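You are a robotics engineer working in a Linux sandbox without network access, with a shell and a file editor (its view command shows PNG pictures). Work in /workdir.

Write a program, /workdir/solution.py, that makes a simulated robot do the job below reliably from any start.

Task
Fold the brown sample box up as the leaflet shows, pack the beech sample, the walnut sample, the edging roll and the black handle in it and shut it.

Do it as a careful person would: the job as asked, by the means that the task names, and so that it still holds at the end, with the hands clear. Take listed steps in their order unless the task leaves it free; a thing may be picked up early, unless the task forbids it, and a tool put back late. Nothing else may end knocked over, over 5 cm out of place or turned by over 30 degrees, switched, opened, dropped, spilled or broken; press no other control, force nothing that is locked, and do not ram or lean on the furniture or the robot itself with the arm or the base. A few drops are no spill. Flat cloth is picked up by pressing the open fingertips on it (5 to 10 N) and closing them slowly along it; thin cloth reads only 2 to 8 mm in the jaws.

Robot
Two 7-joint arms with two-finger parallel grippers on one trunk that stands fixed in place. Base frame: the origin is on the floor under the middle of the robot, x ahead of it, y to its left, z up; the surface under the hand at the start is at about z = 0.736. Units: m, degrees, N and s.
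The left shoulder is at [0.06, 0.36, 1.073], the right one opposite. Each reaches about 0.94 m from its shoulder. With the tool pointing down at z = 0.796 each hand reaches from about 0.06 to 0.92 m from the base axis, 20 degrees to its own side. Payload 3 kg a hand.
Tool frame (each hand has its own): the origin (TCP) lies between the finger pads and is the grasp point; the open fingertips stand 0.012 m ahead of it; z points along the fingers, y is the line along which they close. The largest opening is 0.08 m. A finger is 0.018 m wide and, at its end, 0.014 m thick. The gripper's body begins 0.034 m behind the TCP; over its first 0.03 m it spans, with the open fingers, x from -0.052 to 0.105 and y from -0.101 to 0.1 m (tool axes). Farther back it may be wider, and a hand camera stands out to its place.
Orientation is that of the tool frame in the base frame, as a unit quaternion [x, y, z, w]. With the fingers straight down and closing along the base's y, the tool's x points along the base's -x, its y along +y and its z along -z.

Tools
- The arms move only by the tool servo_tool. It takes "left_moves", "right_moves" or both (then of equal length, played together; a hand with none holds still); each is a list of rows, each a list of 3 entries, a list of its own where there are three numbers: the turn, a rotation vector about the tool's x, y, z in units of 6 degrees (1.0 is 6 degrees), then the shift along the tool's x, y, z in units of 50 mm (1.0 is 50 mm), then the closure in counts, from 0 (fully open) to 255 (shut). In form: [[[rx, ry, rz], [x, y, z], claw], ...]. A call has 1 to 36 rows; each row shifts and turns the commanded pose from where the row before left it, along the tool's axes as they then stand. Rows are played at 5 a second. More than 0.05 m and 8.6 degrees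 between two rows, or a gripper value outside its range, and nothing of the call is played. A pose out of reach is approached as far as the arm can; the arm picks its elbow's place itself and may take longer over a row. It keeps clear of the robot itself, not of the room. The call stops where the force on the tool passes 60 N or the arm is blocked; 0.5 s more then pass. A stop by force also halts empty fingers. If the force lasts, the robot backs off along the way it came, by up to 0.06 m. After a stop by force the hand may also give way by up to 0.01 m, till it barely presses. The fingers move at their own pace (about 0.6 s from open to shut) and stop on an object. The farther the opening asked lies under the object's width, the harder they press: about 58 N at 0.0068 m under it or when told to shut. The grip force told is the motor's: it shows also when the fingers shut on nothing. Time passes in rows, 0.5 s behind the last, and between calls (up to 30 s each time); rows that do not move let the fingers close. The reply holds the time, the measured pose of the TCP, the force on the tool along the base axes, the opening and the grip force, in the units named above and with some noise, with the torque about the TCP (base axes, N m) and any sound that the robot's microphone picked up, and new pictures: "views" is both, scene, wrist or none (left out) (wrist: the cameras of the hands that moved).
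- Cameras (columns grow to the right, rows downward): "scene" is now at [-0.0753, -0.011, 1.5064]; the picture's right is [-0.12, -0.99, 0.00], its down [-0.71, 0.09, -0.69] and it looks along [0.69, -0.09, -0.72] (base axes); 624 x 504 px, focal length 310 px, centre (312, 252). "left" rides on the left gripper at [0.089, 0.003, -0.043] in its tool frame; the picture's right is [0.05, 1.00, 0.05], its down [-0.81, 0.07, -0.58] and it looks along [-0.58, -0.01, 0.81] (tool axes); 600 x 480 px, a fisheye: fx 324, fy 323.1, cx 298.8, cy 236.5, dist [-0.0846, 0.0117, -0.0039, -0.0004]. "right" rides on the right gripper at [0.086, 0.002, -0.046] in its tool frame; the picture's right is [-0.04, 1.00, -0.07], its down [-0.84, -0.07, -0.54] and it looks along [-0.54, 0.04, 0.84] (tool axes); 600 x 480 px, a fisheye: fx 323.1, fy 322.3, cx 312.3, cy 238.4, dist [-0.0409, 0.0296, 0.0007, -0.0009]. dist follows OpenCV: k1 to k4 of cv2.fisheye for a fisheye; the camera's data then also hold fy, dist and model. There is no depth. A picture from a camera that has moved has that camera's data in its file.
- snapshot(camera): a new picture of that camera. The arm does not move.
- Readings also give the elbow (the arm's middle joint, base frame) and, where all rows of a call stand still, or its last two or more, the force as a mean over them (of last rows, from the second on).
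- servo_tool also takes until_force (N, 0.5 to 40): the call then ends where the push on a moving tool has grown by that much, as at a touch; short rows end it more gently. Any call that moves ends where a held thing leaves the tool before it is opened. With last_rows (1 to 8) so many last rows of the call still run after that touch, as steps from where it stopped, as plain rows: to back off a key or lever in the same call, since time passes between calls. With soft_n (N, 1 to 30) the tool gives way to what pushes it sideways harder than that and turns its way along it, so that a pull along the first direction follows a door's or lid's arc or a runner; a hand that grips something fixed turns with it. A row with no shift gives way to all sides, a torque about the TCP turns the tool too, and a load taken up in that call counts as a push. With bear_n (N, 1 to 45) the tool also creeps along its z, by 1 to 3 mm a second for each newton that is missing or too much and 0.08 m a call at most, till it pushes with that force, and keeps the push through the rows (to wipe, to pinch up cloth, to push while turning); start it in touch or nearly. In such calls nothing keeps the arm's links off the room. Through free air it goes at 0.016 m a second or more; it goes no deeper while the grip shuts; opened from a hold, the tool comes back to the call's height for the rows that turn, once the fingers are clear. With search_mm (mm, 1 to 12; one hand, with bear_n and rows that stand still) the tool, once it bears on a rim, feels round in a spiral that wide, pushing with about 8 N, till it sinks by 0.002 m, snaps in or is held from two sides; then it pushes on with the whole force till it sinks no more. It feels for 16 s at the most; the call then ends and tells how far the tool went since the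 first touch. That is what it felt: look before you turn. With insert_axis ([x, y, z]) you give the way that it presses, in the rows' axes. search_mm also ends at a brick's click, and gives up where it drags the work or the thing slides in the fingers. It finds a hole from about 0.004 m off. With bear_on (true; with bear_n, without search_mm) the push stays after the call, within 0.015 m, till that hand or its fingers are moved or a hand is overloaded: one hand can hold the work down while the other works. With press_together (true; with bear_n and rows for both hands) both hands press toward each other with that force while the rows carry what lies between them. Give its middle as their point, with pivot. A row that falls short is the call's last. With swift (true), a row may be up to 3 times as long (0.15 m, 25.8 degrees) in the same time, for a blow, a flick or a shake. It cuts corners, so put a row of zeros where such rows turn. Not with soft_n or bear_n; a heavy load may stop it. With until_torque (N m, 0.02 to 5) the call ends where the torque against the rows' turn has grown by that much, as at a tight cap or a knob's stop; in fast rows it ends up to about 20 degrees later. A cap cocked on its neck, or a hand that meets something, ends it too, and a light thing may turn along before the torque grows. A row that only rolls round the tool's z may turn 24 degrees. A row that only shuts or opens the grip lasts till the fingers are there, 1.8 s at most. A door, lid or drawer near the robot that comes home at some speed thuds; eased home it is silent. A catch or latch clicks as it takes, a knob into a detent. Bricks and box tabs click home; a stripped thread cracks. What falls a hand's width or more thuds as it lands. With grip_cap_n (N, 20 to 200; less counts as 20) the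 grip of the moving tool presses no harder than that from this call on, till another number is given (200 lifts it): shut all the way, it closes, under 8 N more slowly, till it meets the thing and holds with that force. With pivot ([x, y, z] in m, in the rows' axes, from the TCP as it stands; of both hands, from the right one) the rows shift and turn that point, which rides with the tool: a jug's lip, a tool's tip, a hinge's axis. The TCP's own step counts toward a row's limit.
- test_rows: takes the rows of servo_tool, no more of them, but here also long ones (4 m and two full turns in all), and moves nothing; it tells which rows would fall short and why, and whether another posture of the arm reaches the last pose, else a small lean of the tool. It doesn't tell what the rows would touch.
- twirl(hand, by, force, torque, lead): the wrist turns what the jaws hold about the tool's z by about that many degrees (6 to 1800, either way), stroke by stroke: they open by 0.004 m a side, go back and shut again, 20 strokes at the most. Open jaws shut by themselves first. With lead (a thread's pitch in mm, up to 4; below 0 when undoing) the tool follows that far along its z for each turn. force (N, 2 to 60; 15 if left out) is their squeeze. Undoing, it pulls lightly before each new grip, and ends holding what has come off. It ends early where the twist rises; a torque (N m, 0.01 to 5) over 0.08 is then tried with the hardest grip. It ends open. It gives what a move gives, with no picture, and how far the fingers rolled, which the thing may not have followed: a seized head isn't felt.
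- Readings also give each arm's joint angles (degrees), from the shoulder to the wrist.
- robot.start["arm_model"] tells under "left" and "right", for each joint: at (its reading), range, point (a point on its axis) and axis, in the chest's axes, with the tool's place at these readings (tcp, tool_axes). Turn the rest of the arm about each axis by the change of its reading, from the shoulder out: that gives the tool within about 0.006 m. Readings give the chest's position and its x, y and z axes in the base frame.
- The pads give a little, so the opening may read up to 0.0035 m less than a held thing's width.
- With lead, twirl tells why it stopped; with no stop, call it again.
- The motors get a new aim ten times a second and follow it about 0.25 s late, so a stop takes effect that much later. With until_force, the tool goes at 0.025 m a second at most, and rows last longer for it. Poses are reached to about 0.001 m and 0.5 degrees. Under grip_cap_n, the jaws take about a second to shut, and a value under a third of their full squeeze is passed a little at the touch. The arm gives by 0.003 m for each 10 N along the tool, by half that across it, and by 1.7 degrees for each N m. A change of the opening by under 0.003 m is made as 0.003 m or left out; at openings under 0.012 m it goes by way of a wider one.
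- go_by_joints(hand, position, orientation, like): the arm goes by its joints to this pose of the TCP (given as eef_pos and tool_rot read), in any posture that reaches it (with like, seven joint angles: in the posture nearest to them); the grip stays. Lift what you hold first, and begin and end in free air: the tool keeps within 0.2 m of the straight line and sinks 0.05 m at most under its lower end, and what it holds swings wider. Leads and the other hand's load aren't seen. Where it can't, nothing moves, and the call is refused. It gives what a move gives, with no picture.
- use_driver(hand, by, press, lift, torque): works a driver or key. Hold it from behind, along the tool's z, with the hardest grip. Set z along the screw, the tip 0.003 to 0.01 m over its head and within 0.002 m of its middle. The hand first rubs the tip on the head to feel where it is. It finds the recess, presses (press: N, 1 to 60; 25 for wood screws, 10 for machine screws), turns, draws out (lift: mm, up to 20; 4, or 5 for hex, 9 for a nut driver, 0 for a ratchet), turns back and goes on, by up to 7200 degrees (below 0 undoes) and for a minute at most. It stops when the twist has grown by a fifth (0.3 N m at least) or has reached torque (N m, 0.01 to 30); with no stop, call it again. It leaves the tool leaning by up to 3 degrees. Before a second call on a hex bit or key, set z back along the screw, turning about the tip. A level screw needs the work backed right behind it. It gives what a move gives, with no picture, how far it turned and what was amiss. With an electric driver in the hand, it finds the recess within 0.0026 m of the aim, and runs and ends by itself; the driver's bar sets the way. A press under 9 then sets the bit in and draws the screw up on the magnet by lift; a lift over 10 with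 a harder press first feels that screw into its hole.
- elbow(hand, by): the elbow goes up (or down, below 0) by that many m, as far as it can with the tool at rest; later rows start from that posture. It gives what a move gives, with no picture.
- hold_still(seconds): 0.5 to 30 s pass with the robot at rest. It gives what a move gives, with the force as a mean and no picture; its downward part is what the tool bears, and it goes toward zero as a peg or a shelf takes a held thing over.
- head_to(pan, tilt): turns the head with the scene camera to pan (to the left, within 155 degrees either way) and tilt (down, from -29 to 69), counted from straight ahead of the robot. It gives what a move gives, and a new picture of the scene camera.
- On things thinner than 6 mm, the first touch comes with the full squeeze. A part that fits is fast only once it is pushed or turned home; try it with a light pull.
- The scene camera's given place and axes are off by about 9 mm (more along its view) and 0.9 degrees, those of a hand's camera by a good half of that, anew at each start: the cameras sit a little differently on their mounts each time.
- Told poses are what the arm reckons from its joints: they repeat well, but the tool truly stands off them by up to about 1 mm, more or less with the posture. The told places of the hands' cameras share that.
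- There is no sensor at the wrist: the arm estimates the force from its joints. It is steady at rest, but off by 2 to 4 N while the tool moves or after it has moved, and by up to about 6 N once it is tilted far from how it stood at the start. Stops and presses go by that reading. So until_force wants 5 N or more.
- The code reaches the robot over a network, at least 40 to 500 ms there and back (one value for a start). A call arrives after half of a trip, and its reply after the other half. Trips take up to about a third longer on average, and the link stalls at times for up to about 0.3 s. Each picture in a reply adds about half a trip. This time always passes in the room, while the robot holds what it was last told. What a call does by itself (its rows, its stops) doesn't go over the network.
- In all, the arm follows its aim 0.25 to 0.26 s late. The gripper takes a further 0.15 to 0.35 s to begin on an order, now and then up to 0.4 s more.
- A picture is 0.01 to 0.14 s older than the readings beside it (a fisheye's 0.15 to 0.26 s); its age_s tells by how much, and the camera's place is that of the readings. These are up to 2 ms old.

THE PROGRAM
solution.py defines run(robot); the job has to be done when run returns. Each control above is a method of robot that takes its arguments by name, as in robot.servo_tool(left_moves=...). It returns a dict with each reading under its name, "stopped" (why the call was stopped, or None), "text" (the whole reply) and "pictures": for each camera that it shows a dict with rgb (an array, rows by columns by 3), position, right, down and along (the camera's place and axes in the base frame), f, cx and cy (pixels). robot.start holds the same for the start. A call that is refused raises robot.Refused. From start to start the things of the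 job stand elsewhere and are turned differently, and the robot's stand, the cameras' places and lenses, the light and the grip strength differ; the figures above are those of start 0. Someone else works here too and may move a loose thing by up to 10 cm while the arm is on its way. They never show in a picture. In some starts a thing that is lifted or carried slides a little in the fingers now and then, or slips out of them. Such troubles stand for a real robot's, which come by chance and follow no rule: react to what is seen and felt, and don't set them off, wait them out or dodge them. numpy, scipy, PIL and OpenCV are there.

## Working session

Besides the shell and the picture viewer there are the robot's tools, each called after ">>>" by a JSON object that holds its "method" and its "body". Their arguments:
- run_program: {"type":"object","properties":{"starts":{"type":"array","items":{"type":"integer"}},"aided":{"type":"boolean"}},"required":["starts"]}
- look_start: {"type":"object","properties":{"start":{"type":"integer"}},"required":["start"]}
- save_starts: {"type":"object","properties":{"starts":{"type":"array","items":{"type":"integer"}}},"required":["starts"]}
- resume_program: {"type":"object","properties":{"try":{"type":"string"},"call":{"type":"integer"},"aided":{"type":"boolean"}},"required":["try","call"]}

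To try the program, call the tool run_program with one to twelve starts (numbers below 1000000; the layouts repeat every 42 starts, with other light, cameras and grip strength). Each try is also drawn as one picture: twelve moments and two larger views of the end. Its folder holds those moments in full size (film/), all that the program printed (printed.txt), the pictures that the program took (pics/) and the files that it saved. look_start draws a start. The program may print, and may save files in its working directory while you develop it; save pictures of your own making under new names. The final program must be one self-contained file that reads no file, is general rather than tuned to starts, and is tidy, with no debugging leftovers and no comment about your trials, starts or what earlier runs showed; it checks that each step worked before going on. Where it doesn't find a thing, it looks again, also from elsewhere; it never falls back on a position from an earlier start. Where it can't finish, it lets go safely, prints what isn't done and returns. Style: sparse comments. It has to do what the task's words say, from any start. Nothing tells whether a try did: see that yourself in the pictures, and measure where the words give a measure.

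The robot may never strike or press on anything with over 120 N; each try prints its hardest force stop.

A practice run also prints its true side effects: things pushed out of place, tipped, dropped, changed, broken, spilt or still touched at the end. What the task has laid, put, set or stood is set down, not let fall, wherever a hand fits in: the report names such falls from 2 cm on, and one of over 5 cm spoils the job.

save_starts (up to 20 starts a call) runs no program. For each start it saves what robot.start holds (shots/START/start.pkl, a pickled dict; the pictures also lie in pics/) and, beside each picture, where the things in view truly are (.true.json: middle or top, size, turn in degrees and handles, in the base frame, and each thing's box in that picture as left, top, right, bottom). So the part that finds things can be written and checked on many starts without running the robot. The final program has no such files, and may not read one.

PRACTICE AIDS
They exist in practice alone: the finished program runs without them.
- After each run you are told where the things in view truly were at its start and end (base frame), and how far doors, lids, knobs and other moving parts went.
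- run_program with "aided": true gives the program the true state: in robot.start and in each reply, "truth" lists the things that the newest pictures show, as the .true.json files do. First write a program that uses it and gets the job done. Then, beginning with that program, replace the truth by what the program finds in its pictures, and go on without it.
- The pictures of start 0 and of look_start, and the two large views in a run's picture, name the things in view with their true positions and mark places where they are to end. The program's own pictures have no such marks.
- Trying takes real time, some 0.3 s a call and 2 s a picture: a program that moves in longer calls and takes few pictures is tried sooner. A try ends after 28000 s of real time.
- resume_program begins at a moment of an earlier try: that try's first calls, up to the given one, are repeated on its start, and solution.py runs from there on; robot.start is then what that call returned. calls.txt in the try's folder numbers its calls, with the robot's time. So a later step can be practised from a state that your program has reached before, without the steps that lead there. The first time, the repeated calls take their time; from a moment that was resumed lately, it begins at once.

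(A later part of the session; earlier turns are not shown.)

>>> {"method": "run_program", "body": {"starts": [1030,340,341,326,343,344], "aided": true}}

```text
start 1030: the program ran to its end; ended at 1217 s after 684 calls; force stops 0; side effects: none; picture: runs/114_start1030/film.png
truly, at the start (base frame, m): brown sample box middle [0.682, 0.057, 0.75], turned 9.0 degrees; beech sample middle [0.715, -0.166, 0.758], turned -117.0 degrees; brown sample box inside top [0.682, 0.059, 0.752], turned 9.0 degrees; walnut sample middle [0.63, -0.242, 0.758], turned -172.0 degrees; edging roll middle [0.784, -0.365, 0.758], turned 155.0 degrees; black handle middle [0.822, -0.254, 0.755], turned 66.0 degrees; brown sample box left back ear middle [0.556, 0.144, 0.75], turned to 0.0 degrees (shut 90.0, open 0.0); brown sample box left side middle [0.572, 0.04, 0.75], turned to 0.0 degrees (shut 90.0, open 0.0); brown sample box left lid wing middle [0.549, 0.249, 0.75], turned to 0.0 degrees (shut 90.0, open 0.0); brown sample box back wall middle [0.665, 0.162, 0.75], turned to -0.0 degrees (shut 90.0, open 0.0); brown sample box left front ear middle [0.589, -0.067, 0.75], turned to -0.0 degrees (shut 90.0, open 0.0); brown sample box lid middle [0.649, 0.262, 0.75], turned to 0.0 degrees (shut 90.0, open 0.0); brown sample box front wall middle [0.699, -0.048, 0.75], turned to -0.0 degrees (shut 90.0, open 0.0); brown sample box wall top middle [0.703, -0.075, 0.75], turned to -0.0 degrees (shut 90.0, open 0.0); brown sample box right back ear middle [0.775, 0.179, 0.75], turned to 0.0 degrees (shut 90.0, open 0.0); brown sample box lid flap middle [0.634, 0.357, 0.75], turned to 0.0 degrees (shut 90.0, open 0.0)
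truly, at the end (base frame, m): brown sample box inside top [0.546, 0.066, 0.752], turned 10.0 degrees; aerial coupler middle [0.516, -0.613, 0.767], turned -92.0 degrees; large grommet cover middle [0.586, -0.627, 0.766], turned -92.0 degrees; large grommet middle [0.671, -0.631, 0.763], turned -92.0 degrees
truly, parts that move: brown sample box left back ear turns from 90 (shut) to 0 (open) degrees: 0 at the start, -37.3 to 151.7 on the way, 89.5 at the end; brown sample box left side turns from 90 (shut) to 0 (open) degrees: 0 at the start, 0 to 148.9 on the way, 90.9 at the end; brown sample box left lid wing turns from 90 (shut) to 0 (open) degrees: 0 at the start, 0 to 153.8 on the way, 90.8 at the end; brown sample box back wall turns from 90 (shut) to 0 (open) degrees: -0 at the start, -1.4 to 90.5 on the way, 87.4 at the end; brown sample box left front ear turns from 90 (shut) to 0 (open) degrees: -0 at the start, -37.4 to 145.3 on the way, 89.6 at the end; brown sample box lid turns from 90 (shut) to 0 (open) degrees: 0 at the start, -2.5 to 92.7 on the way, 92.7 at the end; brown sample box front wall turns from 90 (shut) to 0 (open) degrees: -0 at the start, -0 to 90.9 on the way, 89.4 at the end; brown sample box wall top turns from 90 (shut) to 0 (open) degrees: -0 at the start, -0 to 97.8 on the way, 90.3 at the end

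start 340: the program ran to its end; ended at 1250 s after 678 calls; force stops 0; side effects: none; picture: runs/114_start340/film.png
truly, at the start (base frame, m): brown sample box middle [0.558, 0.116, 0.736], turned 1.0 degrees; beech sample middle [0.639, -0.237, 0.744], turned 51.0 degrees; brown sample box inside top [0.558, 0.118, 0.738], turned 1.0 degrees; walnut sample middle [0.686, -0.139, 0.744], turned 39.0 degrees; edging roll middle [0.759, -0.167, 0.744], turned 74.0 degrees; black handle middle [0.851, -0.031, 0.741], turned -106.0 degrees; brown sample box lid middle [0.553, 0.323, 0.736], turned to 0.0 degrees (shut 90.0, open 0.0); brown sample box back wall middle [0.555, 0.222, 0.736], turned to -0.0 degrees (shut 90.0, open 0.0); brown sample box right lid wing middle [0.654, 0.329, 0.736], turned to 0.0 degrees (shut 90.0, open 0.0); brown sample box right back ear middle [0.666, 0.224, 0.736], turned to 0.0 degrees (shut 90.0, open 0.0); brown sample box lid flap middle [0.551, 0.42, 0.736], turned to 0.0 degrees (shut 90.0, open 0.0); brown sample box left lid wing middle [0.452, 0.324, 0.736], turned to 0.0 degrees (shut 90.0, open 0.0); brown sample box inner wall middle [0.561, -0.045, 0.736], turned to 0.0 degrees (shut 90.0, open 0.0); brown sample box left back ear middle [0.444, 0.22, 0.736], turned to 0.0 degrees (shut 90.0, open 0.0); brown sample box right side middle [0.669, 0.118, 0.736], turned to 0.0 degrees (shut 90.0, open 0.0); brown sample box wall top middle [0.56, -0.018, 0.736], turned to -0.0 degrees (shut 90.0, open 0.0)
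truly, at the end (base frame, m): brown sample box middle [0.546, 0.066, 0.736], turned 10.0 degrees; beech sample middle [0.529, 0.103, 0.747], turned 13.0 degrees; walnut sample middle [0.55, 0.034, 0.747], turned 12.0 degrees; edging roll middle [0.589, 0.096, 0.747], turned 51.0 degrees; black handle middle [0.492, 0.037, 0.744], turned 93.0 degrees; aerial coupler middle [0.544, -0.498, 0.754], turned -87.0 degrees; large grommet cover middle [0.615, -0.507, 0.753], turned -87.0 degrees; large grommet middle [0.7, -0.502, 0.75], turned -87.0 degrees
truly, parts that move: brown sample box lid turns from 90 (shut) to 0 (open) degrees: 0 at the start, -2.8 to 93 on the way, 93 at the end; brown sample box back wall turns from 90 (shut) to 0 (open) degrees: -0 at the start, -1.3 to 90.5 on the way, 87.4 at the end; brown sample box right lid wing turns from 90 (shut) to 0 (open) degrees: 0 at the start, 0 to 154.7 on the way, 91.6 at the end; brown sample box right back ear turns from 90 (shut) to 0 (open) degrees: 0 at the start, -55.6 to 152.7 on the way, 89.5 at the end; brown sample box lid flap turns from 90 (shut) to 0 (open) degrees: 0 at the start, -0.6 to 106.1 on the way, 86.7 at the end; brown sample box left lid wing turns from 90 (shut) to 0 (open) degrees: 0 at the start, 0 to 153 on the way, 90.4 at the end; brown sample box inner wall turns from 90 (shut) to 0 (open) degrees: 0 at the start, 0 to 110.6 on the way, 89.3 at the end; brown sample box left back ear turns from 90 (shut) to 0 (open) degrees: 0 at the start, -57.3 to 153.8 on the way, 89.4 at the end

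start 341: the program ran to its end; ended at 1235 s after 661 calls; force stops 0; side effects: none; picture: runs/114_start341/film.png
truly, at the start (base frame, m): brown sample box middle [0.589, 0.085, 0.745], turned 146.0 degrees; beech sample middle [0.687, -0.238, 0.753], turned 99.0 degrees; brown sample box inside top [0.589, 0.084, 0.747], turned 146.0 degrees; walnut sample middle [0.804, -0.152, 0.753], turned -75.0 degrees; edging roll middle [0.631, -0.322, 0.754], turned -63.0 degrees; black handle middle [0.743, -0.37, 0.75], turned 132.0 degrees; brown sample box front wall middle [0.65, 0.173, 0.745], turned to -0.0 degrees (shut 90.0, open 0.0); brown sample box wall top middle [0.665, 0.196, 0.745], turned to -0.0 degrees (shut 90.0, open 0.0); brown sample box inner wall middle [0.681, 0.218, 0.745], turned to 0.0 degrees (shut 90.0, open 0.0); brown sample box left front ear middle [0.742, 0.111, 0.745], turned to -0.0 degrees (shut 90.0, open 0.0); brown sample box right front ear middle [0.559, 0.236, 0.745], turned to -0.0 degrees (shut 90.0, open 0.0); brown sample box left side middle [0.681, 0.022, 0.745], turned to 0.0 degrees (shut 90.0, open 0.0); brown sample box right side middle [0.498, 0.148, 0.745], turned to 0.0 degrees (shut 90.0, open 0.0); brown sample box lid flap middle [0.418, -0.166, 0.745], turned to 0.0 degrees (shut 90.0, open 0.0); brown sample box back wall middle [0.529, -0.003, 0.745], turned to -0.0 degrees (shut 90.0, open 0.0); brown sample box left lid wing middle [0.554, -0.146, 0.745], turned to 0.0 degrees (shut 90.0, open 0.0)
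truly, at the end (base frame, m): brown sample box middle [0.546, 0.065, 0.745], turned 9.0 degrees; beech sample middle [0.529, 0.101, 0.756], turned -168.0 degrees; brown sample box inside top [0.545, 0.067, 0.747], turned 9.0 degrees; walnut sample middle [0.552, 0.035, 0.756], turned 11.0 degrees; edging roll middle [0.588, 0.094, 0.757], turned -95.0 degrees; black handle middle [0.502, 0.039, 0.753], turned 107.0 degrees; aerial coupler middle [0.522, -0.567, 0.762], turned -95.0 degrees; large grommet cover middle [0.591, -0.585, 0.761], turned -95.0 degrees; large grommet middle [0.675, -0.592, 0.758], turned -95.0 degrees
truly, parts that move: brown sample box front wall turns from 90 (shut) to 0 (open) degrees: -0 at the start, -0 to 91 on the way, 89.4 at the end; brown sample box wall top turns from 90 (shut) to 0 (open) degrees: -0 at the start, -0 to 97.7 on the way, 90.4 at the end; brown sample box inner wall turns from 90 (shut) to 0 (open) degrees: 0 at the start, 0 to 108.6 on the way, 88.8 at the end; brown sample box left front ear turns from 90 (shut) to 0 (open) degrees: -0 at the start, -36.8 to 147.1 on the way, 89.6 at the end; brown sample box right front ear turns from 90 (shut) to 0 (open) degrees: -0 at the start, -48.9 to 148.8 on the way, 89.6 at the end; brown sample box left side turns from 90 (shut) to 0 (open) degrees: 0 at the start, 0 to 148.8 on the way, 90 at the end; brown sample box right side turns from 90 (shut) to 0 (open) degrees: 0 at the start, 0 to 151.9 on the way, 90.8 at the end; brown sample box lid flap turns from 90 (shut) to 0 (open) degrees: 0 at the start, 0 to 103.5 on the way, 87.6 at the end

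start 326: the program ran to its end; ended at 1276 s after 720 calls; force stops 1, the hardest at 60 N; side effects: none; picture: runs/114_start326/film.png
truly, at the start (base frame, m): brown sample box middle [0.56, 0.122, 0.749], turned 100.0 degrees; beech sample middle [0.496, -0.17, 0.757], turned 150.0 degrees; brown sample box inside top [0.558, 0.121, 0.751], turned 100.0 degrees; walnut sample middle [0.699, -0.28, 0.757], turned -158.0 degrees; edging roll middle [0.683, -0.053, 0.757], turned 40.0 degrees; black handle middle [0.663, -0.179, 0.754], turned -16.0 degrees; brown sample box front wall middle [0.664, 0.141, 0.749], turned to -0.0 degrees (shut 90.0, open 0.0); brown sample box wall top middle [0.692, 0.146, 0.749], turned to -0.0 degrees (shut 90.0, open 0.0); brown sample box right side middle [0.54, 0.231, 0.749], turned to 0.0 degrees (shut 90.0, open 0.0); brown sample box right front ear middle [0.646, 0.25, 0.749], turned to -0.0 degrees (shut 90.0, open 0.0); brown sample box inner wall middle [0.719, 0.15, 0.749], turned to 0.0 degrees (shut 90.0, open 0.0); brown sample box left side middle [0.58, 0.012, 0.749], turned to 0.0 degrees (shut 90.0, open 0.0); brown sample box left front ear middle [0.685, 0.032, 0.749], turned to -0.0 degrees (shut 90.0, open 0.0); brown sample box back wall middle [0.455, 0.103, 0.749], turned to -0.0 degrees (shut 90.0, open 0.0); brown sample box right back ear middle [0.436, 0.212, 0.749], turned to 0.0 degrees (shut 90.0, open 0.0); brown sample box left back ear middle [0.476, -0.006, 0.749], turned to 0.0 degrees (shut 90.0, open 0.0)
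truly, at the end (base frame, m): aerial coupler middle [0.457, -0.555, 0.767], turned -95.0 degrees; large grommet cover middle [0.526, -0.573, 0.766], turned -95.0 degrees; large grommet middle [0.61, -0.581, 0.763], turned -95.0 degrees
truly, parts that move: brown sample box front wall turns from 90 (shut) to 0 (open) degrees: -0 at the start, -0 to 91 on the way, 89.4 at the end; brown sample box wall top turns from 90 (shut) to 0 (open) degrees: -0 at the start, -0 to 97.8 on the way, 91.4 at the end; brown sample box right side turns from 90 (shut) to 0 (open) degrees: 0 at the start, 0 to 152.5 on the way, 91.5 at the end; brown sample box right front ear turns from 90 (shut) to 0 (open) degrees: -0 at the start, -51 to 148.2 on the way, 89.6 at the end; brown sample box inner wall turns from 90 (shut) to 0 (open) degrees: 0 at the start, 0 to 110.7 on the way, 87.8 at the end; brown sample box left side turns from 90 (shut) to 0 (open) degrees: 0 at the start, 0 to 154.9 on the way, 90.8 at the end; brown sample box left front ear turns from 90 (shut) to 0 (open) degrees: -0 at the start, -59.6 to 149.5 on the way, 89.6 at the end; brown sample box back wall turns from 90 (shut) to 0 (open) degrees: -0 at the start, -1.3 to 90.5 on the way, 87.4 at the end

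start 343: the program ran to its end; ended at 1184 s after 656 calls; force stops 0; side effects: none; picture: runs/114_start343/film.png
truly, at the start (base frame, m): brown sample box middle [0.569, 0.203, 0.751], turned 99.0 degrees; beech sample middle [0.769, -0.117, 0.759], turned -88.0 degrees; brown sample box inside top [0.567, 0.203, 0.752], turned 99.0 degrees; walnut sample middle [0.618, -0.124, 0.759], turned -23.0 degrees; edging roll middle [0.514, -0.207, 0.759], turned 138.0 degrees; black handle middle [0.734, -0.243, 0.756], turned 36.0 degrees; brown sample box right side middle [0.551, 0.313, 0.751], turned to 0.0 degrees (shut 90.0, open 0.0); brown sample box back wall middle [0.464, 0.186, 0.751], turned to -0.0 degrees (shut 90.0, open 0.0); brown sample box right back ear middle [0.446, 0.296, 0.751], turned to 0.0 degrees (shut 90.0, open 0.0); brown sample box front wall middle [0.674, 0.22, 0.751], turned to -0.0 degrees (shut 90.0, open 0.0); brown sample box right front ear middle [0.657, 0.33, 0.751], turned to -0.0 degrees (shut 90.0, open 0.0); brown sample box wall top middle [0.701, 0.225, 0.751], turned to -0.0 degrees (shut 90.0, open 0.0); brown sample box left side middle [0.587, 0.093, 0.751], turned to 0.0 degrees (shut 90.0, open 0.0); brown sample box inner wall middle [0.728, 0.229, 0.751], turned to 0.0 degrees (shut 90.0, open 0.0); brown sample box left back ear middle [0.482, 0.077, 0.751], turned to 0.0 degrees (shut 90.0, open 0.0); brown sample box left front ear middle [0.693, 0.111, 0.751], turned to -0.0 degrees (shut 90.0, open 0.0)
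truly, at the end (base frame, m): brown sample box middle [0.547, 0.061, 0.751], turned 10.0 degrees; beech sample middle [0.53, 0.098, 0.762], turned 14.0 degrees; walnut sample middle [0.552, 0.033, 0.762], turned 13.0 degrees; edging roll middle [0.587, 0.095, 0.762], turned 106.0 degrees; black handle middle [0.493, 0.034, 0.759], turned 92.0 degrees; aerial coupler middle [0.444, -0.504, 0.768], turned -97.0 degrees; large grommet cover middle [0.512, -0.524, 0.767], turned -97.0 degrees; large grommet middle [0.596, -0.533, 0.764], turned -97.0 degrees
truly, parts that move: brown sample box right side turns from 90 (shut) to 0 (open) degrees: 0 at the start, 0 to 152.4 on the way, 91.5 at the end; brown sample box back wall turns from 90 (shut) to 0 (open) degrees: -0 at the start, -1.4 to 90.5 on the way, 87.4 at the end; brown sample box right back ear turns from 90 (shut) to 0 (open) degrees: 0 at the start, -50.7 to 154.9 on the way, 89.5 at the end; brown sample box front wall turns from 90 (shut) to 0 (open) degrees: -0 at the start, -0 to 90.9 on the way, 89.4 at the end; brown sample box right front ear turns from 90 (shut) to 0 (open) degrees: -0 at the start, -50.7 to 146.7 on the way, 89.6 at the end; brown sample box wall top turns from 90 (shut) to 0 (open) degrees: -0 at the start, -0 to 97.7 on the way, 90.1 at the end; brown sample box left side turns from 90 (shut) to 0 (open) degrees: 0 at the start, 0 to 155.5 on the way, 91.1 at the end; brown sample box inner wall turns from 90 (shut) to 0 (open) degrees: 0 at the start, 0 to 110.5 on the way, 89.1 at the end

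start 344: the program ran to its end; ended at 1690 s after 769 calls; force stops 0; side effects: none; picture: runs/114_start344/film.png
truly, at the start (base frame, m): brown sample box middle [0.557, 0.146, 0.74], turned -15.0 degrees; beech sample middle [0.469, -0.07, 0.748], turned -36.0 degrees; brown sample box inside top [0.558, 0.147, 0.741], turned -15.0 degrees; walnut sample middle [0.768, 0.04, 0.748], turned 175.0 degrees; edging roll middle [0.647, -0.162, 0.748], turned 7.0 degrees; black handle middle [0.862, -0.009, 0.744], turned 60.0 degrees; brown sample box back wall middle [0.586, 0.248, 0.74], turned to -0.0 degrees (shut 90.0, open 0.0); brown sample box left back ear middle [0.478, 0.277, 0.74], turned to 0.0 degrees (shut 90.0, open 0.0); brown sample box left side middle [0.45, 0.175, 0.74], turned to 0.0 degrees (shut 90.0, open 0.0); brown sample box lid middle [0.612, 0.346, 0.74], turned to 0.0 degrees (shut 90.0, open 0.0); brown sample box right front ear middle [0.636, 0.013, 0.74], turned to -0.0 degrees (shut 90.0, open 0.0); brown sample box left lid wing middle [0.516, 0.375, 0.74], turned to 0.0 degrees (shut 90.0, open 0.0); brown sample box inner wall middle [0.514, -0.01, 0.74], turned to 0.0 degrees (shut 90.0, open 0.0); brown sample box right back ear middle [0.692, 0.218, 0.74], turned to 0.0 degrees (shut 90.0, open 0.0); brown sample box right side middle [0.664, 0.116, 0.74], turned to 0.0 degrees (shut 90.0, open 0.0); brown sample box wall top middle [0.521, 0.016, 0.74], turned to -0.0 degrees (shut 90.0, open 0.0)
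truly, at the end (base frame, m): brown sample box middle [0.546, 0.065, 0.74], turned 10.0 degrees; beech sample middle [0.529, 0.101, 0.751], turned 12.0 degrees; brown sample box inside top [0.545, 0.067, 0.741], turned 10.0 degrees; walnut sample middle [0.551, 0.034, 0.751], turned -168.0 degrees; edging roll middle [0.587, 0.096, 0.751], turned -26.0 degrees; black handle middle [0.492, 0.037, 0.747], turned 94.0 degrees; aerial coupler middle [0.499, -0.431, 0.757], turned -91.0 degrees; large grommet cover middle [0.569, -0.444, 0.756], turned -91.0 degrees; large grommet middle [0.654, -0.445, 0.753], turned -91.0 degrees
truly, parts that move: brown sample box back wall turns from 90 (shut) to 0 (open) degrees: -0 at the start, -1.4 to 90.5 on the way, 87.4 at the end; brown sample box left back ear turns from 90 (shut) to 0 (open) degrees: 0 at the start, -58.1 to 154.7 on the way, 89.5 at the end; brown sample box left side turns from 90 (shut) to 0 (open) degrees: 0 at the start, 0 to 154.5 on the way, 90.5 at the end; brown sample box lid turns from 90 (shut) to 0 (open) degrees: 0 at the start, -2.2 to 92.4 on the way, 92.4 at the end; brown sample box right front ear turns from 90 (shut) to 0 (open) degrees: -0 at the start, -53.5 to 149.2 on the way, 89.6 at the end; brown sample box left lid wing turns from 90 (shut) to 0 (open) degrees: 0 at the start, 0 to 156.3 on the way, 92.7 at the end; brown sample box inner wall turns from 90 (shut) to 0 (open) degrees: 0 at the start, 0 to 108.6 on the way, 85.8 at the end; brown sample box right back ear turns from 90 (shut) to 0 (open) degrees: 0 at the start, -53.4 to 156.9 on the way, 89.5 at the end
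```

```bash
cd /workdir && dev/r 6 | cut -c1-200
```

```text
== 114_start1030
  ! 529 beech sample not seen
  ! 529 see beech sample err [ 13.4 -50.8] 1
  ! 535 beech sample not seen
  ! 535 see beech sample err [ 13.4 -50.8] 1
16 e black handle c647 t1144 stand(6, 632)
17 utting the box c684 t1216 shut True 93
== 114_start326
  ! 55 STOP row 6 (right hand): touch
  ! 510 STOP row 9 (left hand): the force on the tool passed its limit a
  FAILED 510 a move was stopped: stopped in row 9 (left hand): the force on the tool passed its limit at 60 N (the readings are from after the stop); the commanded pose i
17 utting the box c720 t1275 shut True 180
== 114_start340
  FAILED 611 test: box lost
17 utting the box c678 t1248 shut True 93
== 114_start341
  FAILED 595 test: box lost
17 utting the box c661 t1234 shut True 179
== 114_start343
8 the front wall c266 t504 grips(5, 241)
  FAILED 589 test: box lost
  ! 654 look err [-0.7  5.2  0.2]
17 utting the box c656 t1183 shut True 180
== 114_start344
  FAILED 702 test: box lost
17 utting the box c769 t1689 shut True 180
```

```bash
cd /workdir && ls && ls dev src && wc -l src/* && dev/t 114_326 495 520
```

```text
__pycache__
dev
lib.py
pics
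runs
shots
solution.py
src
start0
steps.py
dev:
a.png
b.png
build
c.png
ck
d
dry.py
ed.py
final
kin.py
lay.py
lib_v1.py
lk.py
m.png
m.py
mont.py
opt.py
p
p.py
plot.py
q
r
s.py
sides1.py
slots.py
slots2.py
solution_058.py
solution_083_wings_first.py
solution_101.py
solution_109.py
src_v052
src_v083
src_v098
src_v101
src_v104
src_v109
stands.pkl
steps_v1.py
t
t_drag.py
tr.py
v1.py
v10.py
v11.py
v12.py
v13.py
v14.py
v15.py
v16.py
v17.py
v18.py
v19.py
v2.py
v20.py
v21.py
v22.py
v23.py
v24.py
v25.py
v26.py
v3.py
v4.py
v5.py
v6.py
v7.py
v8.py
v9.py
x
x_block.py
x_cling.py
x_cling2.py
x_head.py
x_sq.py

src:
a_robot.py
b_model.py
c_vision.py
d_items.py
e_place.py
f_job.py
z_dev.py
  260 src/a_robot.py
   95 src/b_model.py
  286 src/c_vision.py
  117 src/d_items.py
  214 src/e_place.py
  802 src/f_job.py
  166 src/z_dev.py
 1940 total
497 travel
500 travel r:e 0.2 -1.0 -0.4
501 settle go_by t905 r:e 0.2 0.1 0.9
502 lay_lid_down
503 lay_lid_down box 0 13 45 y-0 t32
504 touch
505 touch r:e 0.2 0.4 2.9 r:F -2 -1 5
506 hold box 0 15 46 y-0 t33 r:e 0.5 0.7 13.6 r:F -10 -6 24
507 hold r:e 3.4 1.5 17.7 r:F -4 -3 28
508 travel
509 lever
510 lever l:e 0.3 0.1 2.0 r:F -1 0 2
511 stand_back snaps t920 l:e 0.0 0.0 0.0
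512 stand_back snaps t920
513 stand_back snaps t920
514 stand_back
515 rise
516 rest r:e 5.3 1.9 14.4
517 settle go_by t932 r:e -0.3 -0.0 -0.2
518 stand_back
519 rise l:e -0.2 -1.5 -0.8
520 rest
```

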